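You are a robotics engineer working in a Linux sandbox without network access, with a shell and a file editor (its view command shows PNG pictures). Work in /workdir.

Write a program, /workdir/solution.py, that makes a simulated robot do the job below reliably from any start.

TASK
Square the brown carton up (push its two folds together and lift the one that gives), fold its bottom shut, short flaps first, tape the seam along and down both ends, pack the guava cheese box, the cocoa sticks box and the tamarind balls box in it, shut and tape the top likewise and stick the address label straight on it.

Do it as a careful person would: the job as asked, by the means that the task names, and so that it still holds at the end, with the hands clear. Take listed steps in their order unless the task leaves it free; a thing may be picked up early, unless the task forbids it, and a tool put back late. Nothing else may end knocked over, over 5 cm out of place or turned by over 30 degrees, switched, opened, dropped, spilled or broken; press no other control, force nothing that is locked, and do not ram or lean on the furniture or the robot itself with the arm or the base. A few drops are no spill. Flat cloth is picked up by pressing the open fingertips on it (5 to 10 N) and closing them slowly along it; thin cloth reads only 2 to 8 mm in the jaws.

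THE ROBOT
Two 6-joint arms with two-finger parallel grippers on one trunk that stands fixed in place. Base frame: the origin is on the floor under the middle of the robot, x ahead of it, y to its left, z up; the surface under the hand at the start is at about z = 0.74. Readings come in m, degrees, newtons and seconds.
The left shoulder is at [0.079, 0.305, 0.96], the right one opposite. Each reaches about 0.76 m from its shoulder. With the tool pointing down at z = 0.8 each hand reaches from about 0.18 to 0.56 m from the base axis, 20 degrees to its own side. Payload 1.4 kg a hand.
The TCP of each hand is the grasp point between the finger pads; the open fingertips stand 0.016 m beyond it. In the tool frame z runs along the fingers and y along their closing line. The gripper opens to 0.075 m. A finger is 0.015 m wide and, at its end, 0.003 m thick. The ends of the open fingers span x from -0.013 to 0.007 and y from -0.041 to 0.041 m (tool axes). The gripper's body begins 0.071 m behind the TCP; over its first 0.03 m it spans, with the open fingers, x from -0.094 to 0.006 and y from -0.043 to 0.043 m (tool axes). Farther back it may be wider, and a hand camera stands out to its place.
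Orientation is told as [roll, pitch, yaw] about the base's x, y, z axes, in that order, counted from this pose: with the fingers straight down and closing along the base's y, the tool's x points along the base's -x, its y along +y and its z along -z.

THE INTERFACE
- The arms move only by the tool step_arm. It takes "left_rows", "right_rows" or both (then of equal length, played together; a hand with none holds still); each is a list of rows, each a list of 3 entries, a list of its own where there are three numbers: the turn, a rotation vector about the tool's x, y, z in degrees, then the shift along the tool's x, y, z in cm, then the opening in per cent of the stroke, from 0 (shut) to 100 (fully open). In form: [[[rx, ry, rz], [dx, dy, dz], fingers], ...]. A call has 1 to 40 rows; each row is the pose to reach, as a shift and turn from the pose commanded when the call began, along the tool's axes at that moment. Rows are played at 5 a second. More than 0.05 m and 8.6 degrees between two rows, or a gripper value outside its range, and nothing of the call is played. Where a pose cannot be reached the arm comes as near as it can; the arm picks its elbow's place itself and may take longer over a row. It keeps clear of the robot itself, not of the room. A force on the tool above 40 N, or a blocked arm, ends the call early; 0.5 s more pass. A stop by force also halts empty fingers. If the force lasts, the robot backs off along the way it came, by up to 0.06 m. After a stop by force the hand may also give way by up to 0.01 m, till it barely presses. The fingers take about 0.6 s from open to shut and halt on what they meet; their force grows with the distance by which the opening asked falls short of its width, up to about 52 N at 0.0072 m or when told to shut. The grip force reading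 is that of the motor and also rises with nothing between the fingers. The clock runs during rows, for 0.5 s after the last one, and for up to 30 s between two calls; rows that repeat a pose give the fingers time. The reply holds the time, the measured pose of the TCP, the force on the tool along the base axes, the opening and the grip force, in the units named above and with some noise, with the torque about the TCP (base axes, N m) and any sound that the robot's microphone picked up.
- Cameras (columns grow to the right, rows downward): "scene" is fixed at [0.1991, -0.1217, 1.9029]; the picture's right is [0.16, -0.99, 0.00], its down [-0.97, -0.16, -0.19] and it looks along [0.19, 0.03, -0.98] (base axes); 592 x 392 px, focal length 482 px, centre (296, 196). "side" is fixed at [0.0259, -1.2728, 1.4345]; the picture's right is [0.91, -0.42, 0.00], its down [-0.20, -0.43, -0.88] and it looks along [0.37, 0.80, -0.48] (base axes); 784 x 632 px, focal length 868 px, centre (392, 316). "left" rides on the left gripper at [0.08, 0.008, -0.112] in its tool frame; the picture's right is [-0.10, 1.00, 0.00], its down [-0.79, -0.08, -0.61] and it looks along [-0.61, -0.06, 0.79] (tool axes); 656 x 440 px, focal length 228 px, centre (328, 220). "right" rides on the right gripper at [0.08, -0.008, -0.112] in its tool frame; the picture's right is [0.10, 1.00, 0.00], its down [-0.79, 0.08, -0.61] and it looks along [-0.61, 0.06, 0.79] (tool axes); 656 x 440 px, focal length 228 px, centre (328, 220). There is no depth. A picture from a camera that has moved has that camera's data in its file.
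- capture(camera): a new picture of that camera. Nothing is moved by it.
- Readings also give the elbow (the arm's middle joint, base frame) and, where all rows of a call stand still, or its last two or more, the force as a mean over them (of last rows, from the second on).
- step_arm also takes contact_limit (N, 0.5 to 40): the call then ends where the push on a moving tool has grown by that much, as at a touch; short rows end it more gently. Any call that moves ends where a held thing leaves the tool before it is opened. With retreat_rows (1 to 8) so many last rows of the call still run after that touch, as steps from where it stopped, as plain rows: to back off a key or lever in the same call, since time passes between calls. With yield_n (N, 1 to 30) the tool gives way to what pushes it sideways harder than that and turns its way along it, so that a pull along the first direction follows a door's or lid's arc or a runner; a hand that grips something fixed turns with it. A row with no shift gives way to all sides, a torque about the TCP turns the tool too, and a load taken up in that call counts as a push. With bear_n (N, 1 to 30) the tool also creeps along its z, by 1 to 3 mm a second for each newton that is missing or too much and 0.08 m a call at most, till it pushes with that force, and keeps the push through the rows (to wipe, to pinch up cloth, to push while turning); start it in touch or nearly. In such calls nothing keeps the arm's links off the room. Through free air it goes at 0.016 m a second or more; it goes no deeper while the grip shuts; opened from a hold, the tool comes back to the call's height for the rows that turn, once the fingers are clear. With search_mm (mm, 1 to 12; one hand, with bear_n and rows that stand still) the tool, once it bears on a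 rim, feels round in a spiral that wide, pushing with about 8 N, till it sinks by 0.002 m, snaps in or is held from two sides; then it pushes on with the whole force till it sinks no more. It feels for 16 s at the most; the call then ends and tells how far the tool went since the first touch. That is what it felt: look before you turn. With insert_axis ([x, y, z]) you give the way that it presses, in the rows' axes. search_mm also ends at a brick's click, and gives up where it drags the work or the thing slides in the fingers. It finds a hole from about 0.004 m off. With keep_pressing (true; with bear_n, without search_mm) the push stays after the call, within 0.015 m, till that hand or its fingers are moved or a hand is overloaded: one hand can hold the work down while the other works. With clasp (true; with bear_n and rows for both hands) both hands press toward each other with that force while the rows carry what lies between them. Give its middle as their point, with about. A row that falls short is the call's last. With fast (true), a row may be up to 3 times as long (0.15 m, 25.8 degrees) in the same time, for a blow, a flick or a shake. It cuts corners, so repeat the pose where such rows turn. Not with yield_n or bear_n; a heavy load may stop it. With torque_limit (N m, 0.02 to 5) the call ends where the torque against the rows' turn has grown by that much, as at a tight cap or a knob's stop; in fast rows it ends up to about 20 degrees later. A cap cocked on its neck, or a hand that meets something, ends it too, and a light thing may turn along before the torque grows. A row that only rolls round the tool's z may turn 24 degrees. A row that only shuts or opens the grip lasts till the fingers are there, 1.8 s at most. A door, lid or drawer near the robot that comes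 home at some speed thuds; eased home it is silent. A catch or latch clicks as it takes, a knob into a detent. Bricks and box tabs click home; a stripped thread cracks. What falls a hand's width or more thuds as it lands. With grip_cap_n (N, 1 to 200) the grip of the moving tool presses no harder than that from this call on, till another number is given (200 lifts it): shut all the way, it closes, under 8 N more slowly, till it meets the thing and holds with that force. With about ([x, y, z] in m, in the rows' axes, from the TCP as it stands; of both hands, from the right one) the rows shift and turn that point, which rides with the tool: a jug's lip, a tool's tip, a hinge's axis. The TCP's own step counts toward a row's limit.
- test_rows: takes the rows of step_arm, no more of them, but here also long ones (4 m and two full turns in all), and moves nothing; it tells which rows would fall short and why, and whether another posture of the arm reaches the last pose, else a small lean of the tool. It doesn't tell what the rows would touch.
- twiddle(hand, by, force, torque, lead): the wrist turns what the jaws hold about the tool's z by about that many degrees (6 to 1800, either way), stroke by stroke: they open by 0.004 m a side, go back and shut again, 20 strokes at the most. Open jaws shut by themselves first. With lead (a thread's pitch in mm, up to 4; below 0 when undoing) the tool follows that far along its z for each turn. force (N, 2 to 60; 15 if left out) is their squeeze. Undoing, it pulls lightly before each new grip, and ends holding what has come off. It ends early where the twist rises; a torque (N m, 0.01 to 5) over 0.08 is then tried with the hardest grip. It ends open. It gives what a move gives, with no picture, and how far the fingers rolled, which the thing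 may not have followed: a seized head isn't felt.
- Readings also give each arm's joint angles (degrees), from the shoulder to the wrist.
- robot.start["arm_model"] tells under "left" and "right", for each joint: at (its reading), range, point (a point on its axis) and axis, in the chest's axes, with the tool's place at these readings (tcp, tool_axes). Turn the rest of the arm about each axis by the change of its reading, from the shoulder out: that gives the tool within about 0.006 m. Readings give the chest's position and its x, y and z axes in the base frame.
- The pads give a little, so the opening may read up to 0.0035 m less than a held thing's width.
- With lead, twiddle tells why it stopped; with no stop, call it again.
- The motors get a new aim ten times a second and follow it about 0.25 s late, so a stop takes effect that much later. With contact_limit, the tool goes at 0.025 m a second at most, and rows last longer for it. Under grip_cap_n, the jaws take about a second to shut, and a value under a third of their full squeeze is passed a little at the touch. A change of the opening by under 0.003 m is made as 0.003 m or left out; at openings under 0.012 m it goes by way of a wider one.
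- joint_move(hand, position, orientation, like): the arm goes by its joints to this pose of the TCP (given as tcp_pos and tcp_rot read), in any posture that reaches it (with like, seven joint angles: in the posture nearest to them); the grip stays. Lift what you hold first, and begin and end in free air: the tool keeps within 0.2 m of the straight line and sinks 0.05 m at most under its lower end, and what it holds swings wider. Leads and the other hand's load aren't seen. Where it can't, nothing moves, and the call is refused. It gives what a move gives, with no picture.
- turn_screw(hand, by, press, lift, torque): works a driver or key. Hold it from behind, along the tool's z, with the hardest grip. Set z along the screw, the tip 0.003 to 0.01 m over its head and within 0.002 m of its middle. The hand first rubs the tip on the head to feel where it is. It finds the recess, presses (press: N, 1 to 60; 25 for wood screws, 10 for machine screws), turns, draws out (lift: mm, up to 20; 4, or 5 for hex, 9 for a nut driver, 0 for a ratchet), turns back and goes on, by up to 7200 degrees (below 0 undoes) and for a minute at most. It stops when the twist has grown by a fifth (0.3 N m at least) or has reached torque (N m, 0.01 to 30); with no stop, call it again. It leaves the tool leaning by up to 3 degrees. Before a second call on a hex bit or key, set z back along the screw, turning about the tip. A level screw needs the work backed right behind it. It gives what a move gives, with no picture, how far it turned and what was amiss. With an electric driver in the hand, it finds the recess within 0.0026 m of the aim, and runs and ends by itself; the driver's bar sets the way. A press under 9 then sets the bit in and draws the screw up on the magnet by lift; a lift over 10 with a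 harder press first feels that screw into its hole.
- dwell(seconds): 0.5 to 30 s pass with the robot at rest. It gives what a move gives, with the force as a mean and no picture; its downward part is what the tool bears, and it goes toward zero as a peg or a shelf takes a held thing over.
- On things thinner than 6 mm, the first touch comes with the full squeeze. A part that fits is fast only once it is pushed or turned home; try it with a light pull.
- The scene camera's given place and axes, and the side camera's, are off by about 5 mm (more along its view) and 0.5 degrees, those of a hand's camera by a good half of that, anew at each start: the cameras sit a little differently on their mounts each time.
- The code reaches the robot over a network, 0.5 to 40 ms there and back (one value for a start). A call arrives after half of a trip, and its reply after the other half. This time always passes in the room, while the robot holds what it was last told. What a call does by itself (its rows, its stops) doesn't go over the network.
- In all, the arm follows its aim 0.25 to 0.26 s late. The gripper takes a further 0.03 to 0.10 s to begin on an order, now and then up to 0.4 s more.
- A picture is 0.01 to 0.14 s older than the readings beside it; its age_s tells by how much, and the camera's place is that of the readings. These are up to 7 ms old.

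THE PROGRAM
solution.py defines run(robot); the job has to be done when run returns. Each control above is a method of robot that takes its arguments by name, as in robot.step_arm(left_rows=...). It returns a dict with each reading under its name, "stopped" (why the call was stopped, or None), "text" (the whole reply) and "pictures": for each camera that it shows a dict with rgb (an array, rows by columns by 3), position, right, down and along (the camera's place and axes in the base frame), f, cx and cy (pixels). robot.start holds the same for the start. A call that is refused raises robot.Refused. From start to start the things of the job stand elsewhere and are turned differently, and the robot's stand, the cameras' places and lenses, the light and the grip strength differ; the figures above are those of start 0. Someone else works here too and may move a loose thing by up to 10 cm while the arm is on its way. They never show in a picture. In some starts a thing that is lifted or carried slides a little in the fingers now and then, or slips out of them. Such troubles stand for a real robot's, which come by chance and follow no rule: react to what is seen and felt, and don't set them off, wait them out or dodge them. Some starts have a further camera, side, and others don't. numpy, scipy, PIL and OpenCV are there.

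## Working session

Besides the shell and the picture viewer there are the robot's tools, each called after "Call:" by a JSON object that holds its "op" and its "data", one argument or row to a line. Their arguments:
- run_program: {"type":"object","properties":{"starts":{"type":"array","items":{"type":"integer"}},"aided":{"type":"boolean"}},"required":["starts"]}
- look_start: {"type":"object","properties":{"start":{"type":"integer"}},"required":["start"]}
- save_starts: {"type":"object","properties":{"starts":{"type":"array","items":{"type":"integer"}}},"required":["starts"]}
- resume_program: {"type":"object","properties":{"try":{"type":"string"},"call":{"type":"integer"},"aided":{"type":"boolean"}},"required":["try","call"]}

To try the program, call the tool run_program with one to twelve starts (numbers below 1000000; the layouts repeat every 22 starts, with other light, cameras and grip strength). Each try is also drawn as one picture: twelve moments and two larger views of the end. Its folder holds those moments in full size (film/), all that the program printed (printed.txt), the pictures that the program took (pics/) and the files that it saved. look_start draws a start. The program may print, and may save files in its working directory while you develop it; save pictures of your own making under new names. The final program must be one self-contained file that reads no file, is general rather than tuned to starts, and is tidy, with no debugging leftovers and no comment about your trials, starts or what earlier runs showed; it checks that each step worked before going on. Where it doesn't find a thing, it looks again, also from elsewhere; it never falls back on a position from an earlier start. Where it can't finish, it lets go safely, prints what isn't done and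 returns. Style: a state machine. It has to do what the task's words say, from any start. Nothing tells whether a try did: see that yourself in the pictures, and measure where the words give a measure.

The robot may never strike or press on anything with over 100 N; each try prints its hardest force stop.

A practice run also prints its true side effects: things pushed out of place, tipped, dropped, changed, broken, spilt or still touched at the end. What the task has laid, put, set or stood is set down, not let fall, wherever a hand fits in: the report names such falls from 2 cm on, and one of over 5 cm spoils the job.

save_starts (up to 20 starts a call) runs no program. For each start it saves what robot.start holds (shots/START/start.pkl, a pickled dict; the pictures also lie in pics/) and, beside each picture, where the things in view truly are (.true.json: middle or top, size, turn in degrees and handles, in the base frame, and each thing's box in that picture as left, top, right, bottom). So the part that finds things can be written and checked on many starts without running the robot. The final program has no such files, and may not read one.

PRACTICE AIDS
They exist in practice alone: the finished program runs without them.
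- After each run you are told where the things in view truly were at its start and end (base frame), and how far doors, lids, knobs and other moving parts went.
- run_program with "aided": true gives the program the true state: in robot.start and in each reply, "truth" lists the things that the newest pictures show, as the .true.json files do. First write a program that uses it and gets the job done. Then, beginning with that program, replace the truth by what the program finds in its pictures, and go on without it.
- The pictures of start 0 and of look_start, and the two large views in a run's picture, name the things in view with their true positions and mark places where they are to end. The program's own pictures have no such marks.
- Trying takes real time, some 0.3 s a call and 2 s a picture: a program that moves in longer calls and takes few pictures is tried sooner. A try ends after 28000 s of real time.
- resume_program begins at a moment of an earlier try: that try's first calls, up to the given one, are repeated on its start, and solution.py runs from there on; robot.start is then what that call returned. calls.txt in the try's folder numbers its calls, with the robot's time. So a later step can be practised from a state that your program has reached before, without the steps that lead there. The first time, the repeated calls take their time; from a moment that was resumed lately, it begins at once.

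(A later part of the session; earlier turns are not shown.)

```bash
cd /workdir && cat parts/c_things.py parts/e_world.py
```

```text
# ------------------------------------------------------------------------------ the things

class Thing:
    """A thing on the table, made of cuboids. x begins with its place and yaw."""

    period, thinnest = 180, 0.01

    def __init__(self, name, colours, parts=None):
        self.name, self.colours, self.parts = name, colours, parts
        self.x = np.zeros(3)
        self.sigma = np.array([0.03, 0.03, 15.0])
        self.on_table = False
        self.home = None

    @property
    def pose(self):
        return Pose((self.x[0], self.x[1], TABLE), rz(self.x[2]))

    def put(self, pose):
        self.x[:3] = *pose.p[:2], pose.yaw

    def shape(self):
        return self.parts

    def blocks(self):
        return self.pose @ self.shape()

    def bulk(self):
        """The cuboids that the arms keep clear of."""
        return self.blocks()


class Box(Thing):
    HANG = 0.036

    def __init__(self, name, colours, size, weight=0.0):
        length, width, height = self.size = size
        self.weight, self.jaws = weight, width + 0.022
        self.balls = np.vstack([beads(((height - length) / 2, y, height / 2), ((length - height) / 2, y, height / 2),
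                                      height / 2, 4) for y in ((height - width) / 2, (width - height) / 2)])
        corners = block((-length / 2, -width / 2, 0), (length / 2, width / 2, height))
        super().__init__(name, colours, corners[None])

    def grip(self, turn, lean=0, cant=0, raised_for=0):
        """A tool pose across the box, leaning along it and canted to one side."""
        height = 0.021 + 0.0006 * max(abs(cant), abs(raised_for))
        return Pose(R=rz(turn)) @ Pose((0, 0, height), rx(cant) @ aim(0, 90 - lean))

    def end_grip(self, turn):
        """A tool pose at one end, such that the other end hangs down when the tool is upright."""
        reach, height = self.size[0] - 0.02, self.size[2] - 0.014
        lean = math.degrees((self.HANG - height) / reach)
        return Pose(R=rz(turn)) @ tip_at((self.size[0] / 2 - reach, 0, height), aim(0, 90 - lean))


class Gun(Thing):
    """The tape gun on its side: the handle toward -x, the roller toward +x."""

    period = 360
    MIDDLE = 0.029
    HUB = np.array([0.038, 0.0075, 0])
    ROLLER = np.array([0.1415, -0.0505, MIDDLE])
    RADIUS = 0.012
    GRIP = Pose((-0.04, -0.017, 0.024), aim(180, 90))
    SLIDING_GRIPS = [Pose((x, -0.017, 0.028), aim(0, dip)) for x, dip in ((-0.08, 90), (-0.07, 75), (-0.11, 90), (-0.1, 65))]
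    weight, jaws = 3.5, 0.05
    BALLS = np.vstack([beads((-0.14, -0.017, MIDDLE), (-0.03, -0.017, MIDDLE), 0.019, 5),
                       beads((0.1, -0.03, MIDDLE), (0.135, -0.046, MIDDLE), 0.022, 2)])

    def __init__(self):
        handle = block((-0.153, -0.027, 0.013), (-0.02, -0.008, 0.045))
        slat = block((-0.054, -0.0107, 0.004), (0.054, 0.0107, 0.054))
        roll = [Pose(self.HUB, rz(22.5 * k)) @ slat for k in range(8)]
        self.balls = np.vstack([self.BALLS] + [(*(self.HUB + rz(60 * k) @ (0.03, 0, self.MIDDLE)), 0.025)
                                               for k in range(6)])
        super().__init__('tape gun', {'red': 1, 'orange': 1, 'pink': 0.8, 'card': 0.8},
                         np.array([handle] + roll))

    def bulk(self):
        head = block((0.08, -0.063, 0), (0.154, 0, 0.056))
        return self.pose @ np.array([head, self.parts[0], *self.parts[1::2]])


class Label(Thing):
    """The white part of the label. The end that stands out from the feeder lies toward -x."""

    SHEET = block((-0.045, -0.03, -0.0002), (0.033, 0.03, 0.0002))
    balls = lattice((-0.045, -0.03, -0.01), (0.045, 0.03, 0))
    weight, jaws, thinnest = 0, 0.03, 0.0002

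    def __init__(self):
        super().__init__('address label', {'white': 1})
        self.sigma = np.array([0.003, 0.003, 1.0])
        self.stance = Pose(0.075 * UP)

    def shape(self):
        return self.stance @ self.SHEET[None]

    @staticmethod
    def tipped(angle, x):
        """The sheet's frame with its free end raised by an angle, about a line across it."""
        return tip_at((x, 0, 0), ry(angle), (x, 0, 0))

    @staticmethod
    def grip(slant, roll):
        """A tool pose with the fingers flat on the free end."""
        return tip_at((-0.027 - abs(slant) * 1e-4, -slant * 2e-4, 0), aim(slant, 0, roll))


class Carton(Thing):
    """The carton, standing with its seam along x or lying on one of its walls, the bed.

    x holds the place and the yaw, the angle between the front and the left wall, and the angles
    by which the four upper and the four lower flaps are folded in. Of a lying carton, the upper
    flaps are those toward -y.
    """

    LENGTH, WIDTH, HEIGHT, FLAP, CARD = 0.21, 0.14, 0.101, 0.0713, 0.0036
    LEFT, FRONT, RIGHT, BACK = range(4)

    def __init__(self):
        super().__init__('brown carton', {'card': 1, 'orange': 0.8})
        self.x = np.r_[0, 0, 0, 2.0, np.zeros(8)]
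        self.sigma = np.r_[self.sigma, np.zeros(9)]
        self.bed = self.FRONT

    @property
    def corner(self):
        return self.x[3]

    @property
    def upper(self):
        return self.x[4:8]

    @property
    def lower(self):
        return self.x[8:]

    def stance(self):
        """The frame in the middle of the four walls, seen from the carton's place on the table."""
        if self.bed is not None:
            frame = self.wall(self.bed)[0]
            return Pose((0, 0, self.CARD / 2 - frame.p @ frame.R[:, 0]), rx(90) @ rz(90) @ frame.R.T)
        legs = self.FLAP * np.cos(np.radians(self.lower[1::2])).max()
        return Pose((0, 0, self.HEIGHT / 2 + max(legs, self.CARD)))

    @property
    def middle(self):
        return self.pose @ self.stance()

    @property
    def balls(self):
        return lattice(self.shape().min((0, 1)), self.shape().max((0, 1)), 0.04)

    @property
    def rim(self):
        return self.middle @ Pose(self.HEIGHT / 2 * UP)

    @property
    def roof(self):
        """The frame over the carton's place, as high as its walls reach."""
        return self.pose.raised(self.shape()[::3, :, 2].max())

    @property
    def base(self):
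        """The middle of the wall that a lying carton rests on."""
        return self.pose @ Pose((-self.WIDTH / 2 * cos_sin(self.corner)[0], 0, 0))

    def shear(self, corner):
        """Note that the lying carton's walls have been swung to this angle."""
        self.put(self.base @ Pose((self.WIDTH / 2 * cos_sin(corner)[0], 0, 0)))
        self.x[3] = corner

    @classmethod
    def made_up(cls, place, bed):
        """A squared carton that lies on a wall, or else stands open on its shut bottom."""
        carton = cls()
        carton.x[3], carton.lower[:], carton.bed = 90, 90 * (bed is None), bed
        return carton.at(place)

    def at(self, place):
        """The carton as it is, but on another place."""
        moved = copy.deepcopy(self)
        moved.put(place)
        return moved

    def tumbled(self, bed):
        """The carton stood up, or else laid on a wall with its lower flaps named the upper ones."""
        after = copy.deepcopy(self)
        after.bed = bed
        if self.bed is None and bed is not None:
            after.x[3:] = 180 - self.corner, *self.lower[[0, 3, 2, 1]], *self.upper[[0, 3, 2, 1]]
        return after

    def name_sides(self, yaw):
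        """Name the walls of the standing carton so that its yaw comes nearest to this one."""
        if abs(nearest(self.x[2], yaw, 360) - yaw) > 90:
            self.x[4:] = *np.roll(self.upper, 2), *np.roll(self.lower, 2)
        self.x[2] = nearest(self.x[2], yaw)

    def wall(self, k):
        """A wall's frame (x inward, z along the tube) in the middle's, and its half sizes."""
        c, s = cos_sin(self.corner)
        sign = 1 if k in (self.RIGHT, self.BACK) else -1
        if k % 2:
            frame = Pose(sign * self.WIDTH / 2 * np.array([c, s, 0]), rz(90 * k))
            halves = self.LENGTH / 2, self.HEIGHT / 2
        else:
            frame = Pose((sign * self.LENGTH / 2, 0, 0), rz(90 * k + self.corner - 90))
            halves = self.WIDTH / 2, self.HEIGHT / 2 - self.CARD
        return frame @ Pose((-self.CARD / 2, 0, 0)), *halves

    def flap(self, k, angle):
        """The frame of an upper flap at an angle: on its hinge, x inward, z toward its edge."""
        frame, _, height = self.wall(k)
        return self.middle @ frame @ Pose(height * UP, ry(angle))

    def shape(self):
        stance, half, parts = self.stance(), self.CARD / 2, []
        for k in range(4):
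            frame, width, height = self.wall(k)
            frame = stance @ frame
            flap = block((-half, 0.002 - width, 0), (half, width - 0.002, self.FLAP))
            parts += [frame @ block((-half, -width - half, -height), (half, width + half, height)),
                      frame @ Pose(height * UP, ry(self.upper[k])) @ flap,
                      frame @ Pose(-height * UP, ry(180 - self.lower[k])) @ flap]
        return np.array(parts)
# ------------------------------------------------------------------------------ the world

class World:
    """What is known of the table and of the things on it."""

    def __init__(self):
        self.carton, self.gun, self.label = Carton(), Gun(), Label()
        self.feeder = Box('label feeder', {'grey': 1, 'white': 0.8, 'blue': 0.8}, (0.108, 0.116, 0.073))
        self.boxes = [Box('guava cheese box', {'pink': 1, 'red': 0.8, 'white': 0}, (0.095, 0.048, 0.032), 1.7),
                      Box('cocoa sticks box', {'orange': 1, 'card': 0.5, 'white': 0}, (0.11, 0.044, 0.036), 1.2),
                      Box('tamarind balls box', {'green': 1, 'white': 0}, (0.075, 0.05, 0.038), 0.9)]
        self.things = [self.carton, self.gun, self.feeder, *self.boxes]
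        self.top = None
        self.leaflet = block((0.58, -0.7, TABLE), (0.9, 0.1, TABLE + 0.3))

    def obstacles(self, but=(), floor=TABLE, also=()):
        """The table, the robot's own stand, the leaflet and the things, with some that are thought of."""
        fixtures = [block((0.1, -1, 0.5), (1.3, 0.6, floor)), block((-0.2, -0.43, 0.83), (0.16, 0.43, 0.9)),
                    self.leaflet]
        things = [thing for thing in self.things + [self.label] if thing.on_table and thing not in but]
        return Solids(np.concatenate([fixtures] + [thing.bulk() for thing in (*things, *also)]))

    def depth_on_top(self, points):
        """How far points lie inside the table top's edges."""
        return (self.top.half[0] - np.abs(points @ self.top.axes[0].T - self.top.origin[0]))[..., :2].min(-1)

    def find_table(self, views):
        """Find the table's top, and the leaflet that leans back from its foot on it."""
        spots = grid((0.55, -0.2), 0.5, 0.75, 0.005).reshape(201, -1, 3)
        def seen(colour):
            return np.array([look_up(view.shows(colour) * (1 - view.robot), view.project(spots)[0])
                             * (norm(spots - view.pose.p) < 2.2 * (view.pose.p[2] - TABLE))
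                             for view in views])
        green = seen('table').any(0)
        (x, y), size, yaw = cv2.minAreaRect(spots[largest_patch(green)][:, :2].astype(np.float32))
        half = np.r_[size, 0.01] / 2
        self.top = Solids([Pose((x, y, TABLE), rz(yaw)) @ block(-half, half)])
        sheet = spots[largest_patch(seen('white').any(0) & ~green & (self.depth_on_top(spots) > 0))]
        yaw = max(range(-40, 41), key=lambda a: ((sheet - sheet.mean(0)) @ rz(a))[:, 0].min())
        local = sheet @ rz(yaw)
        foot = local[local[:, 0] < local[:, 0].min() + 0.03]
        self.leaflet = (Pose(rz(yaw) @ (foot[:, 0].min(), 0, TABLE), rz(yaw) @ ry(15))
                        @ block((0, foot[:, 1].min() - 0.01, 0), (0.15, foot[:, 1].max() + 0.01, 0.31)))

    def evidence(self, thing, views):
        beneath = self.feeder if thing is self.label else None
        others = [other for other in self.things if other.on_table and other not in (thing, beneath)]
        return {(thing, view): view.evidence(thing, others) for view in views}

    def locate(self, thing, views):
        """Fit a thing to the pictures: at its last place, near it, or else anywhere on the table."""
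        evidence, before = self.evidence(thing, views), thing.x.copy()
        spots = grid((0.48, -0.2), 0.32, 0.6, 0.01)
        spots = spots[self.depth_on_top(spots) > 0.02]
        spots = spots[Solids([self.leaflet]).gaps(np.c_[spots + 0.02 * UP, 0 * spots[:, 0]]) > 0.01]
        searches = [(grid(before, 0, 0, 1), before[2:3]),
                    (grid(before, 0.04, 0.04, 0.005), before[2] + np.arange(-16, 17, 4)),
                    (spots, np.arange(0, thing.period, 7.5))]
        best, to_beat = before, 0.4
        for spots, yaws in searches if thing.on_table else searches[2:]:
            if to_beat < 0.85:
                search(thing, evidence, spots, yaws)
                fit({thing: thing.x.copy()}, evidence, (12, 8, 6, 4, 3, 3, 2, 2))
                if is_there(thing, evidence) and outline_match(evidence) >= to_beat:
                    best, to_beat = thing.x.copy(), outline_match(evidence) + 0.08
        thing.x = best
        thing.x[2] = nearest(best[2], before[2], thing.period)
        thing.on_table |= best is not before
        return best is not before

    def fit_shape(self, views):
        """Fit the angles of the carton's walls and flaps, too; this takes views from several sides."""
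        carton = self.carton
        carton.sigma[3:] = 3
        fit({carton: carton.x.copy()}, self.evidence(carton, views), (8, 6, 4, 3, 3, 2, 2))
        carton.sigma[3:] = 0

    def locate_label(self, views):
        """The label lies in the middle of the feeder's front edge; find which edge that is."""
        evidence = self.evidence(self.label, views)
        sides = [self.feeder.pose.turned(rz(90 * k)) @ Pose((-0.043, 0, 0)) for k in range(4)]
        points = inner_points(self.label)
        self.label.put(sides[agreement(evidence, np.array([side @ points for side in sides])).mean(1).argmax()])
        self.feeder.x[2] = self.label.x[2]
        fit({self.label: self.label.x.copy()}, evidence, (8, 6, 4, 3, 2, 2))
        self.label.on_table = agreement(evidence, self.label.pose @ points[None]).mean() > 0.3
        return self.label.on_table

    def orient_flat_carton(self, views):
        """Its outline is the same both ways round; the dark slits between the flaps are not."""
        def darkness(turn):
            line = np.array([(-0.035, y, 0.01) for y in (-0.11, -0.09, -0.07, 0.07, 0.09, 0.11)])
            across = line[:, None] + np.linspace(-0.012, 0.012, 17)[:, None] * (1, 0, 0)
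            total = 0
            for view in views:
                pixels = view.project(self.carton.pose.turned(rz(turn)) @ across)[0]
                shade = look_up(view.rgb[..., 0].astype(np.float32), pixels)
                shade = shade[look_up(view.shows('card'), pixels).mean(1) > 0.75]
                total += (1 - shade.min(1) / np.median(shade, 1)).sum()
            return total

        self.carton.x[2] = nearest(self.carton.x[2] + max((0, 180), key=darkness), -90, 360)

    def calibrate(self, views, things, reaches, extra_terms):
        """Fit the things, the arms and the cameras to the pictures, all at once."""
        priors = {view.owner: 0 * view.owner.x for view in views}
        priors.update({thing: thing.x.copy() for thing in things})
        evidence = {}
        for thing in things:
            evidence.update(self.evidence(thing, views))
        fit(priors, evidence, reaches, extra_terms)
        for view in views:
            view.mask_robot()


def largest_patch(mask):
    count, labels, stats, _ = cv2.connectedComponentsWithStats(
        cv2.morphologyEx(mask.astype(np.uint8), cv2.MORPH_OPEN, np.ones((2, 2))))
    if count < 2:
        raise Trouble('the table is not in view')
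    return labels == 1 + stats[1:, cv2.CC_STAT_AREA].argmax()
```

```bash
cd /workdir && cat parts/f_rig.py
```

```text
# ------------------------------------------------------------------------------ motion

class Rig:
    """Moves the arms in true coordinates, finds ways round things and takes pictures."""

    def __init__(self, robot, world):
        self.robot, self.world = robot, world
        self.left, self.right = self.arms = Arm('left'), Arm('right')
        self.scene, self.table_tints = Mount(), {}
        self.heard = []
        for arm in self.arms:
            arm.read(robot.start)
            arm.goal = arm.sent = arm.reading

    def other(self, arm):
        return self.right if arm is self.left else self.left

    def call(self, tool, **arguments):
        try:
            reply = getattr(self.robot, tool)(**arguments)
        except self.robot.Refused as refusal:
            raise Trouble(f'{tool} was refused: {refusal}') from None
        for arm in self.arms:
            arm.read(reply)
        for line in reply['text'].splitlines():
            if line.startswith('heard:'):
                self.heard += line.replace(',', ' ').split()[1:]
        return reply

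    def look(self, owner):
        camera = 'scene' if owner is self.scene else owner.name
        picture = self.call('capture', camera=camera)['pictures'][camera]
        return View(picture, owner, self.arms, self.table_tints)

    def play(self, paths, **options):
        """Run paths of one true pose and one opening a row."""
        done = 0
        while done < len(next(iter(paths.values()))):
            rows, last = {}, {}
            for arm, path in paths.items():
                poses, openings = zip(*path[done:done + 40])
                orders = [arm.order(pose) for pose in poses]
                last[arm], arm.jaws = (poses[-1], orders[-1]), openings[-1]
                rows[f'{arm.name}_rows'] = [
                    [arm.sent.turn_to(order).tolist(), (100 * (arm.sent.inverse() @ order.p)).tolist(),
                     100 * float(jaws) / FULL_OPENING] for order, jaws in zip(orders, openings)]
            reply = self.call('step_arm', **rows, **options)
            stop = reply['stopped'] or ''.join(re.findall(r'.*out of reach.*', reply['text']))
            for arm in paths:
                arm.goal, arm.sent = (arm.pose, arm.reading) if stop else last[arm]
                arm.in_step &= not stop
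            if stop and not self.is_harmless(stop):
                raise Trouble(stop)
            done += int(re.search(r'row (\d+)', stop)[1]) if stop else 40

    def is_harmless(self, stop):
        """Whether a stop only tells that something has left open jaws, or that a row fell a little short."""
        return (any(arm.jaws and f'{arm.name} hand): the held thing left' in stop for arm in self.arms)
                or re.search(r'row \d.*short by 0\.00[0-7] m and [0-2]\.', stop))

    def move_together(self, ways, speed=0.1, jaws=None, **options):
        """Move along straight lines through poses, as many for each arm; the jaws may change on the way."""
        ways = {arm: [arm.goal] + list(way) for arm, way in ways.items()}
        rows = np.max([[max(5 * norm(b.p - a.p) / speed, norm(a.turn_to(b)) / 6.5, 1e-3)
                        + norm((b.wrench - a.wrench)[:3]) / 2 for a, b in zip(way, way[1:])]
                       for way in ways.values()], 0)
        clock = np.r_[0, np.cumsum(rows)]
        ticks = np.linspace(0, clock[-1], math.ceil(clock[-1]) + 1)
        places = np.interp(ticks, clock, np.arange(len(clock)))
        legs = np.minimum(places.astype(int), len(rows) - 1)
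        self.play({arm: list(zip([way[k].toward(way[k + 1], place - k) for k, place in zip(legs, places)],
                                 np.linspace(arm.jaws, arm.jaws if jaws is None else jaws, len(ticks))))
                   for arm, way in ways.items()}, **options)

    def move(self, arm, *way, speed=0.1, **options):
        self.move_together({arm: way}, speed, **options)

    def grip(self, arm, jaws, force=200):
        arm.jaws = jaws
        self.move(arm, arm.goal, grip_cap_n=force)

    def settle(self, *arms):
        """Take up what the soft joints fall short of their aim in free air."""
        for arm in arms:
            arm.trim = np.clip(arm.trim + arm.joints(arm.goal) - arm.joints(arm.pose), -2.5, 2.5)
        self.move_together({arm: [arm.goal] for arm in arms})

    def shove(self, arm, goal, load):
        """Slide what the fingertips bear on to a goal, pushing harder for as long as they fall short."""
        force = load * (0.4 * unit(goal.p - arm.goal.p) - UP)
        self.move(arm, arm.goal.pressing(force), goal.pressing(force), speed=0.06)
        for _ in range(3):
            short = arm.lag * (1, 1, 0)
            if norm(short) > 0.005:
                force = force + np.clip(220 * short, -4, 4)
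                self.move(arm, goal.pressing(force))

    def travel(self, arm, goal, jaws=None):
        """Go to a pose by any free way, and set the jaws on the way."""
        jaws = arm.jaws if jaws is None or arm.load else jaws
        if jaws == arm.jaws and np.allclose(arm.joints(goal), arm.joints(arm.goal), atol=0.01):
            return
        way = [arm.tool(q) for q in self.route(arm, arm.joints(goal), jaws)]
        arm.trim = np.zeros(6)
        if jaws != arm.jaws and len(way) > 1:
            self.move(arm, *way[:len(way) // 2], speed=0.2)
            way = way[len(way) // 2:]
        arm.jaws = jaws
        self.move(arm, *way, speed=0.2)
        if not arm.in_step:
            self.get_in_step(arm)

    def get_in_step(self, arm):
        """Rows count from the last command, which a stop leaves unknown: give an absolute one."""
        order = arm.order(arm.goal)
        turn = Rotation.from_matrix(order.R @ TOOL_DOWN).as_euler('xyz', degrees=True)
        try:
            reply = self.call('joint_move', hand=arm.name, position=order.p.tolist(),
                              orientation=turn.tolist(), like=list(arm.angles))
        except Trouble:
            return
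        arm.in_step = not reply['stopped']
        arm.sent = order if arm.in_step else arm.reading

    def room(self, arm, q, obstacles, jaws=None, tip_weight=1):
        """The arm's least distance from the obstacles and from itself."""
        balls = arm.balls(q, jaws)
        outriggers = balls[-len(STALK) - len(arm.cargo):][2:]
        gaps = obstacles.gaps(balls[3:]) * np.where(balls[3:, 3] < 0.0075, tip_weight, 1)
        return min(gaps.min(), ball_gap(outriggers, balls[:13]) + 0.015)

    def ease(self, arm, poses, obstacles, jaws=None):
        """The least margin that the poses leave, in degrees of a joint or in millimetres."""
        margin = math.inf
        for pose in poses:
            margin = min(margin, arm.slack(pose) - 2)
            if margin > 0:
                margin = min(margin, 1000 * self.room(arm, arm.joints(pose), obstacles, jaws, 3))
            if margin <= 0:
                break
        return margin

    def route(self, arm, goal, jaws):
        """Joint angles in small steps to a goal, by the shortest way over a random roadmap."""
        start, other = arm.joints(arm.goal), self.other(arm)
        obstacles, beside = self.world.obstacles(), other.balls(other.joints(other.goal))
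        levers = np.array([1, 1, 0.8, 0.5, 0.45, 0.35])

        def room(q, opening):
            return min(self.room(arm, q, obstacles, opening), ball_gap(arm.balls(q, opening), beside))

        ends = [(start, arm.jaws, room(start, arm.jaws)), (goal, jaws, room(goal, jaws))]

        def free(q):
            distances = [norm((q - end) * levers) for end, _, _ in ends]
            wanted = min(gap - 0.002 + 0.001 * far for (_, _, gap), far in zip(ends, distances))
            return room(q, ends[np.argmin(distances)][1]) >= min(wanted, 0.025)

        def steps(a, b):
            return np.linspace(a, b, int(norm((b - a) * levers) / 1.5) + 2)[1:]

        def clear(a, b):
            return all(map(free, RANDOM.permutation(steps(a, b))))

        if clear(start, goal):
            return steps(start, goal)
        shares = np.clip(RANDOM.uniform(-0.5, 1.5, (600, 1)), 0, 1)
        spread = RANDOM.uniform(3, 28, (600, 1)) / np.sqrt(levers)
        samples = np.clip(start + shares * (goal - start) + RANDOM.normal(0, spread), arm.LOW + 7, arm.HIGH - 7)
        nodes = np.array([start, goal, *itertools.islice(filter(free, samples), 200)])
        lengths = norm((nodes[:, None] - nodes) * levers)
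        reached, heap = set(), [(0, 0, [0])]
        while heap:
            _, length, path = heapq.heappop(heap)
            here = path[-1]
            if here in reached or (here and not clear(nodes[path[-2]], nodes[here])):
                continue
            if here == 1:
                return np.vstack([steps(nodes[a], nodes[b]) for a, b in zip(path, path[1:])])
            reached.add(here)
            for k in set(range(len(nodes))) - reached:
                farther = length + lengths[here, k]
                heapq.heappush(heap, (farther + lengths[k, 1], farther, path + [k]))
        raise Trouble(f'the {arm.name} arm finds no free way')


def least(*margins):
    """The least of some margins, given as functions; none is worked out once one has failed."""
    smallest = math.inf
    for margin in margins:
        if smallest > 0:
            smallest = min(smallest, margin())
    return smallest


def best_of(options, ease, enough=8):
    """The first option with enough ease, or else the easiest that is possible at all; and its ease."""
    best, most = None, 0
    for option in options:
        margin = ease(option)
        if margin > most:
            best, most = option, margin
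        if margin >= enough:
            break
    return best, most


def choose(options, ease, what, enough=8):
    best, margin = best_of(options, ease, enough)
    if not margin:
        raise Trouble(f'there is no way to {what}')
    return best
```

```bash
cd /workdir && cat parts/g_skills.py
```

```text
# ------------------------------------------------------------------------------ skills

HOVER = 0.07
BOX_GRIP = 16
BRACE_JAWS = 0.02


class Skills:
    """Looking at things, picking them up and putting them down."""

    def __init__(self, robot):
        self.world = World()
        self.rig = Rig(robot, self.world)
        self.left, self.right = self.rig.arms
        self.carton, self.gun, self.label = self.world.carton, self.world.gun, self.world.label

    def park(self, *arms):
        for arm in arms:
            self.rig.travel(arm, arm.tool(np.array([35.0 * arm.side, 0, 80, 40, 0, 0])), FULL_OPENING)

    def recover(self):
        """Stop pressing, put down what is held and draw the hands back, as far as each of that goes."""
        for step, arm in itertools.product((self.withdraw, self.put_back, self.park), self.rig.arms):
            try:
                step(arm)
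            except Trouble as trouble:
                print(f'While drawing the {arm.name} hand back: {trouble}.')

    def withdraw(self, arm):
        """Take a hand a little way off what it touches or pinches."""
        rig, obstacles = self.rig, self.world.obstacles()
        if arm.load and arm.opening < arm.load.thinnest:
            arm.load.put(Pose(arm.pose.p, arm.load.pose.R))
            arm.load.on_table, arm.load = True, None
        if rig.room(arm, arm.joints(arm.pose), obstacles) < 0.015:
            pose = arm.pose
            rig.move(arm, pose)
            if not arm.load and arm.opening > arm.jaws + 0.001:
                rig.grip(arm, min(arm.opening + 0.015, FULL_OPENING))
            ways = [pose.backed(back).raised(up) for back, up in ((0.04, 0.01), (0.03, 0.03), (0, 0.05), (0.02, 0.15))]
            rig.move(arm, best_of(ways, lambda way: rig.ease(arm, [way], obstacles))[0] or ways[0], speed=0.05)

    def put_back(self, arm):
        if arm.load and arm.load is not self.label:
            self.put_down(arm, arm.load.pose)

    def face(self, arm, target, dips=(60, 45, 75), distances=(0.3, 0.36, 0.25, 0.45)):
        """Bring a hand to where its camera has a point in plain view."""
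        obstacles, other = self.world.obstacles(), self.rig.other(arm)
        beside = other.balls(other.joints(other.goal))
        options = (viewpoint(target, aim(arm.bearing(target) + arm.side * swing, dip), distance)
                   for distance in distances for dip in dips for swing in (-25, 0, -45, 20))
        pose = choose(options, lambda pose: min(self.rig.ease(arm, [pose], obstacles, FULL_OPENING),
                                                1000 * ball_gap(arm.balls(arm.joints(pose)), beside)),
                      'get a look', 15)
        self.rig.travel(arm, pose, FULL_OPENING)

    def find(self, thing, *arms):
        """Find a thing with the scene camera and these hands' cameras, or else from elsewhere."""
        rig = self.rig
        views = [rig.look(owner) for owner in (rig.scene, *arms)]
        if self.world.locate(thing, views):
            return views
        for arm in rig.arms:
            if not arm.load:
                self.park(arm)
        views = [rig.look(rig.scene)]
        for arm in rig.arms:
            if not arm.load:
                self.face(arm, thing.pose.p, distances=(0.36, 0.45, 0.6))
                views.append(rig.look(arm))
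                self.park(arm)
        if not self.world.locate(thing, views):
            raise Trouble(f'the {thing.name} is not to be seen')
        return views

    def approach(self, thing, poses, jaws):
        """Bring hands to poses that were planned for a thing, and see that it is still there."""
        planned = thing.pose
        jaws = jaws if isinstance(jaws, dict) else dict.fromkeys(poses, jaws)
        for arm, pose in poses.items():
            self.rig.travel(arm, pose, jaws[arm])
        self.find(thing, *poses)
        if norm(thing.pose.p - planned.p) > 0.015 or norm(planned.turn_to(thing.pose)) > 8:
            thing.home = thing.pose
            raise Moved(f'the {thing.name} has moved')
        for arm, pose in poses.items():
            self.rig.travel(arm, pose, jaws[arm])

    def close_in(self, ways, speed=0.05):
        """Go to the first pose of each hand's way, settle there and go on slowly."""
        self.rig.move_together({arm: way[:1] for arm, way in ways.items()})
        self.rig.settle(*ways)
        self.rig.move_together({arm: way[1:] for arm, way in ways.items()}, speed)

    def touch_down(self, arm, pose):
        """Set the fingertips down on what lies under a pose; gives how much higher that is."""
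        self.close_in({arm: [pose.raised(0.014), pose.raised(-0.003).pressing(-3 * UP)]}, 0.03)
        return (arm.pose @ TIP - pose @ TIP)[2]

    def take(self, arm, thing, grip, force=200):
        """Grasp a thing from above; grip is the tool's pose in the thing's frame."""
        self.approach(thing, {arm: (thing.pose @ grip).raised(HOVER)}, thing.jaws)
        pose = thing.pose @ grip
        self.close_in({arm: [pose.raised(0.04), pose]})
        self.rig.grip(arm, 0, force)
        if arm.opening < thing.thinnest:
            raise Trouble(f'the {arm.name} hand missed the {thing.name}')
        arm.load, arm.grip, thing.on_table = thing, grip, False

    def pinch(self, arm):
        self.rig.grip(arm, 0)
        if arm.opening < 0.001:
            raise Trouble(f'the {arm.name} hand missed the flap')

    def plan_brace(self, arm, carton, other_poses, enough=22):
        """A pose on the carton's shut upper side, clear of where the other hand has to go; and its ease."""
        rig, other, roof = self.rig, self.rig.other(arm), carton.roof
        obstacles = self.world.obstacles([self.carton], also=[carton])
        beside = np.vstack([other.balls(other.joints(pose)) for pose in other_poses])

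        def ease(pose):
            return least(lambda: rig.ease(arm, [pose.raised(0.012)], obstacles, BRACE_JAWS) - 8,
                         lambda: 1000 * min(ball_gap(arm.balls(arm.joints(pose.raised(height)), BRACE_JAWS), beside)
                                            for height in (0, 0.02)))

        return best_of((tip_at(roof @ (arm.side * x, y, 0), aim(arm.side * azimuth, dip, arm.side * roll))
                        for y in (0, -0.03, 0.03) for x in (-0.01, -0.04, 0.04) for roll in (-40, -20, -60, 45)
                        for azimuth in range(-30, -106, -15) for dip in (56, 62, 48, 40)), ease, enough)

    def brace(self, arm, other_poses):
        """Hold the carton down."""
        rig, pose = self.rig, self.plan_brace(arm, self.carton, other_poses)[0]
        if not pose:
            raise Trouble('there is no way to hold the carton down')
        rig.travel(arm, pose.raised(0.02), BRACE_JAWS)
        rig.move(arm, pose, pose.pressing(-15 * UP), speed=0.05)

    def unbrace(self, arm):
        if arm.goal.wrench.any():
            self.rig.move(arm, arm.goal.raised(0), arm.goal.raised(0.02))
            self.park(arm)

    def release(self, arm):
        """Let go of the thing held, which stands on something, and rise from it."""
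        thing = arm.load
        thing.put(arm.goal @ arm.grip.inverse())
        arm.load, thing.on_table = None, True
        self.rig.grip(arm, thing.jaws)
        self.rig.move(arm, arm.goal.raised(HOVER))

    def put_down(self, arm, place):
        pose = place @ arm.grip
        self.rig.travel(arm, pose.raised(0.03))
        self.close_in({arm: [pose.raised(0.015), pose.raised(-0.001)]}, 0.03)
        self.release(arm)

    def carry_box(self, box, good_places, other_places):
        """Move a box to the first of the places that one of the hands can bring it to."""
        rig, obstacles, jaws = self.rig, self.world.obstacles(but=[box]), box.jaws

        def ease(arm, pose):
            return rig.ease(arm, [pose, pose.raised(HOVER)], obstacles, jaws)

        holds = [(arm, box.grip(turn, lean, cant), box.grip(turn, lean, 0, cant))
                 for cant in (0, 10, -10, 20, -20) for lean in (0, 15, -15, 30, 45)
                 for turn in (0, 180) for arm in rig.arms]
        holds = [(*hold, ease(hold[0], box.pose @ hold[1])) for hold in holds]
        holds = sorted((hold for hold in holds if hold[3] > 0), key=lambda hold: -min(hold[3], 8))[:10]

        def plan(places):
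            return best_of(itertools.product(places, holds), lambda way: min(way[1][3], ease(way[1][0], way[0] @ way[1][2])),
                           min([8] + [hold[3] for hold in holds[:1]]))[0]

        way = plan(good_places) or plan(other_places)
        if not way:
            raise Trouble(f'there is no way to move the {box.name}')
        place, (arm, grip, seated, _) = way
        self.park(rig.other(arm))
        self.take(arm, box, grip, BOX_GRIP)
        rig.move(arm, arm.goal.raised(0.03))
        arm.grip = seated
        self.put_down(arm, place)
        self.find(box, arm)

    def free_places(self, thing, zones, spots, yaws, margin=0.035, depth=0.025):
        """Poses of a thing on the table that are clear of some zones and of the other things."""
        others = [other.bulk() for other in self.world.things + [self.label] if other.on_table and other is not thing]
        others, zones = Solids(np.concatenate([[self.world.leaflet]] + others)), Solids(zones)
        for spot, yaw in itertools.product(spots, yaws):
            place = Pose(spot, rz(yaw))
            balls = placed(place, thing.balls)
            if zones.gap(balls) > 0 and others.gap(balls) > margin and self.world.depth_on_top(balls[:, :3]).min() > depth:
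                yield place

    def slide_gun(self, places):
        """Slide the tape gun by its handle to the first of the places that the hand can follow."""
        rig, gun, arm = self.rig, self.gun, self.right
        obstacles = self.world.obstacles(but=[gun])

        def ease(option):
            place, grip = option
            return rig.ease(arm, [(pose @ grip).raised(height) for pose in (place, gun.pose)
                                  for height in (0, HOVER)], obstacles, Gun.jaws)

        place, grip = choose(itertools.product(places, gun.SLIDING_GRIPS), ease, 'move the tape gun')
        self.take(arm, gun, grip)
        rig.move(arm, *[gun.pose.toward(place, share) @ grip for share in np.linspace(0.2, 1, 5)], speed=0.06)
        rig.settle(arm)
        self.release(arm)
        self.find(gun, arm)

    def plan_haul(self, carton, beds, places, obstacles=None):
        """A way to carry the carton to one of these places and on to one of these beds; and its ease."""
        obstacles, hauls = obstacles or self.world.obstacles(but=[self.carton]), []
        for bed in beds:
            after, laying = carton.tumbled(bed), carton.bed is None and bed is not None
            holds = ([(end, -end * slant) for end in (1, -1) for slant in (132, 134, 130)] if laying else
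                     itertools.product((0, -0.3, 0.3, -0.6, 0.6), sorted(range(-66, 67, 11), key=abs)))
            for (offset, slant), k, side in itertools.product(holds, (carton.FRONT, carton.BACK), (1, -1)):
                pinch, start = Pinch(after, k, offset, slant, side), carton.middle.turned(rx(180 * laying))
                hauls += [Haul(self.rig, obstacles, arm, pinch, start, tilt) for arm in self.rig.arms
                          for tilt in ((13, 17, 21) if carton.bed == carton.FRONT else (0,))]
        hauls = sorted((haul for haul in hauls if haul.ease > 0), key=lambda haul: haul.tilt / 2 - min(haul.ease, 12))

        @functools.cache
        def sequel(after, place):
            return math.inf if after.bed is None else self.plan_haul(after.at(place), [None], places[:24])[1]

        def support(haul, place):
            after = haul.pinch.carton.at(place)
            return self.plan_brace(self.rig.other(haul.arm), after, haul.way_out(after.middle), 8)[1] if haul.pinch.by_end else math.inf

        def ease(plan):
            place, lift, haul = plan
            return least(lambda: haul.ease, lambda: haul.ease_to(place @ haul.pinch.carton.stance(), lift),
                         lambda: sequel(haul.pinch.carton, place), lambda: support(haul, place))

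        return best_of(itertools.product(places, (0.025, 0.06), hauls[:80]), ease, min([8] + [haul.ease for haul in hauls[:1]]))


class Pinch:
    """A hold on one of the carton's upper flaps, by its edge or by its end, in the carton's frame."""

    JAWS, DEPTH = 0.045, 0.019

    def __init__(self, carton, k, offset, slant, side):
        flap, width = carton.middle.inverse() @ carton.flap(k, carton.upper[k]), carton.wall(k)[1]
        axes, touched = rx(180 + slant) @ rz(90 * side), [3 * k + 1]
        self.by_end = abs(slant) > 90
        if self.by_end:
            tip, self.out = (0, offset * (width - self.DEPTH), 0.043), offset * axes[1]
            touched.append(3 * ((k - offset) % 4) + 1)
        else:
            tip, self.out = (0, offset * width, carton.FLAP - self.DEPTH), UP / axes[2, 2]
        self.pose = flap @ tip_at(tip, axes)
        self.carton, self.blocks = carton, carton.stance().inverse() @ carton.shape()
        self.untouched = np.delete(self.blocks, touched, 0)

    def room(self, pose):
        """The gap between the carton and the open hand at a pose."""
        finger = FINGER + (0, self.JAWS / 2, 0, 0)
        return min(Solids(self.untouched).gap(placed(pose, np.vstack([finger, finger * (1, -1, 1, 1)]))),
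                   Solids(self.blocks).gap(placed(pose, np.vstack([PALM, STALK]))))


class Haul:
    """A plan to take the carton by a pinch. The jaws may come tilted: it follows them as it rises."""

    def __init__(self, rig, obstacles, arm, pinch, start, tilt):
        self.rig, self.obstacles, self.arm, self.pinch = rig, obstacles, arm, pinch
        self.start, self.tilt = start, tilt
        self.ease = least(lambda: rig.ease(arm, self.way_in()[::-2], obstacles, Pinch.JAWS),
                          lambda: 3000 * pinch.room(pinch.pose))

    def taken(self):
        tool = (self.start @ self.pinch.pose).backed(0.008)
        return Pose(tool.p, rotation(self.tilt * np.cross(UP, tool.R[:, 2]))) @ Pose(-tool.p) @ self.start

    def way_in(self):
        pose = self.taken() @ self.pinch.pose
        return [pose @ Pose(self.pinch.out * distance) for distance in (0.038, 0.03, 0)]

    def way_out(self, end):
        return [end @ self.pinch.pose @ Pose(self.pinch.out * distance) for distance in (0, 0.038)]

    def flight(self, end, lift):
        """The carton's frames in the air, with its lowest corner at a height above the table."""
        frames = [self.taken().toward(end, share) for share in np.linspace(0, 1, 9)]
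        return [frame.raised(TABLE + lift - (frame @ self.pinch.blocks)[..., 2].min()) for frame in frames]

    def ease_to(self, end, lift):
        margin = self.rig.ease(self.arm, self.way_out(end), self.obstacles, Pinch.JAWS)
        last = self.arm.joints(self.way_in()[-1])
        for frame in self.flight(end, lift) if margin > 0 else []:
            pose = frame @ self.pinch.pose
            q, carton = self.arm.joints(pose), self.pinch.carton
            margin = least(lambda: min(margin, 45 - np.abs(q - last).max()),
                           lambda: self.rig.ease(self.arm, [pose], self.obstacles, 0),
                           lambda: 1000 * Solids(frame @ self.pinch.blocks).gap(self.arm.balls(q)[:16]),
                           lambda: 1000 * self.obstacles.gap(placed(frame @ carton.stance().inverse(), carton.balls)))
            last = q
        return margin


class Strip:
    """A strip of tape in the laying. The gun's places are the roller's x and z from the rim, and its pitch."""

    END, TOP = Carton.LENGTH / 2 + Carton.CARD + Gun.RADIUS, Carton.CARD / 2 + Gun.RADIUS
    UP_WALL = np.array([(END, -0.043, 103), (END, -0.005, 103)])
    FIRST_HALF = np.array([(0.1, TOP, 92), (0.009, TOP, 75)])
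    SECOND_HALF = np.array([(0.009, TOP, 75), (-0.1, TOP, 20)])
    DOWN_WALL = np.array([(-END, -0.006, 17), (-END, -0.046, 20)])
    PUSH, STEP = 5.5, 0.008

    def __init__(self, rig, carton):
        self.rig, self.carton, self.arm = rig, carton, rig.right
        self.offset = np.zeros(3)

    def normal(self, place):
        return self.carton.pose.R @ (UP if place[1] > 0 else (np.sign(place[0]), 0, 0))

    def gun_at(self, place, push=0):
        """The tool pose that has the gun at a place, pushing its roller against the card."""
        (x, z, pitch), rim = place, self.carton.rim
        pose = tip_at(rim @ (x, 0, z) + self.offset, rim.R @ rx(90) @ rz(-pitch), Gun.ROLLER) @ self.arm.grip
        return pose.pressing(-push * self.normal(place), self.arm.grip.inverse() @ Gun.ROLLER)

    def feel(self, place):
        """The roller bears on the card here: note how far from its aim that is."""
        roller, normal = self.arm.grip.inverse() @ Gun.ROLLER, self.normal(place)
        self.offset += normal * (normal @ (self.arm.pose @ roller - self.arm.goal @ roller))

    def roll(self, stretch, rips):
        """Roll along a stretch, on which the tape is heard to rip off its roll so many times."""
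        rig, arm = self.rig, self.arm
        places = np.linspace(*stretch, math.ceil(norm((stretch[1] - stretch[0])[:2]) / self.STEP) + 1)
        rig.heard.clear()
        for push in (self.PUSH, 1.4 * self.PUSH):
            rig.move(arm, self.gun_at(places[0]), self.gun_at(places[0], push), speed=0.04)
            self.feel(places[0])
            for place in places:
                rig.move(arm, self.gun_at(place, push))
            self.feel(places[-1])
            rig.move(arm, self.gun_at(places[-1]))
            if rig.heard.count('rip') >= rips:
                break
        if rig.heard.count('rip') - rig.heard.count('snap') < rips - 1:
            raise Trouble('the tape did not take')

    def round_corner(self, last, coming):
        wall, top = sorted((last[1], coming[0]), key=lambda place: place[1])
        out, up = (0.014 * np.sign(wall[0]), 0, 0), (0, 0.012, 0)
        way = [wall + out, (wall[0], *top[1:]) + np.add(out, up), top + up]
        self.rig.move(self.arm, *map(self.gun_at, way[::1 if wall[0] > 0 else -1]), speed=0.06)

    def cut(self):
        """Tip the gun toward its blade and draw it off the wall till the tape snaps."""
        self.rig.move(self.arm, self.gun_at((-self.END - 0.03, -0.04, 52)), self.gun_at((-self.END - 0.1, 0.06, 70)))
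        if 'snap' not in self.rig.heard:
            raise Trouble('the tape was not cut')


def viewpoint(target, axes, distance):
    """The tool pose with these axes whose camera sees a point above the fingertips."""
    return Pose(target - axes @ (CAMERA + distance * unit((-0.27, 0, 1))), axes)


def by_distance(spots, point):
    return spots[np.argsort(norm(spots - point))]
```

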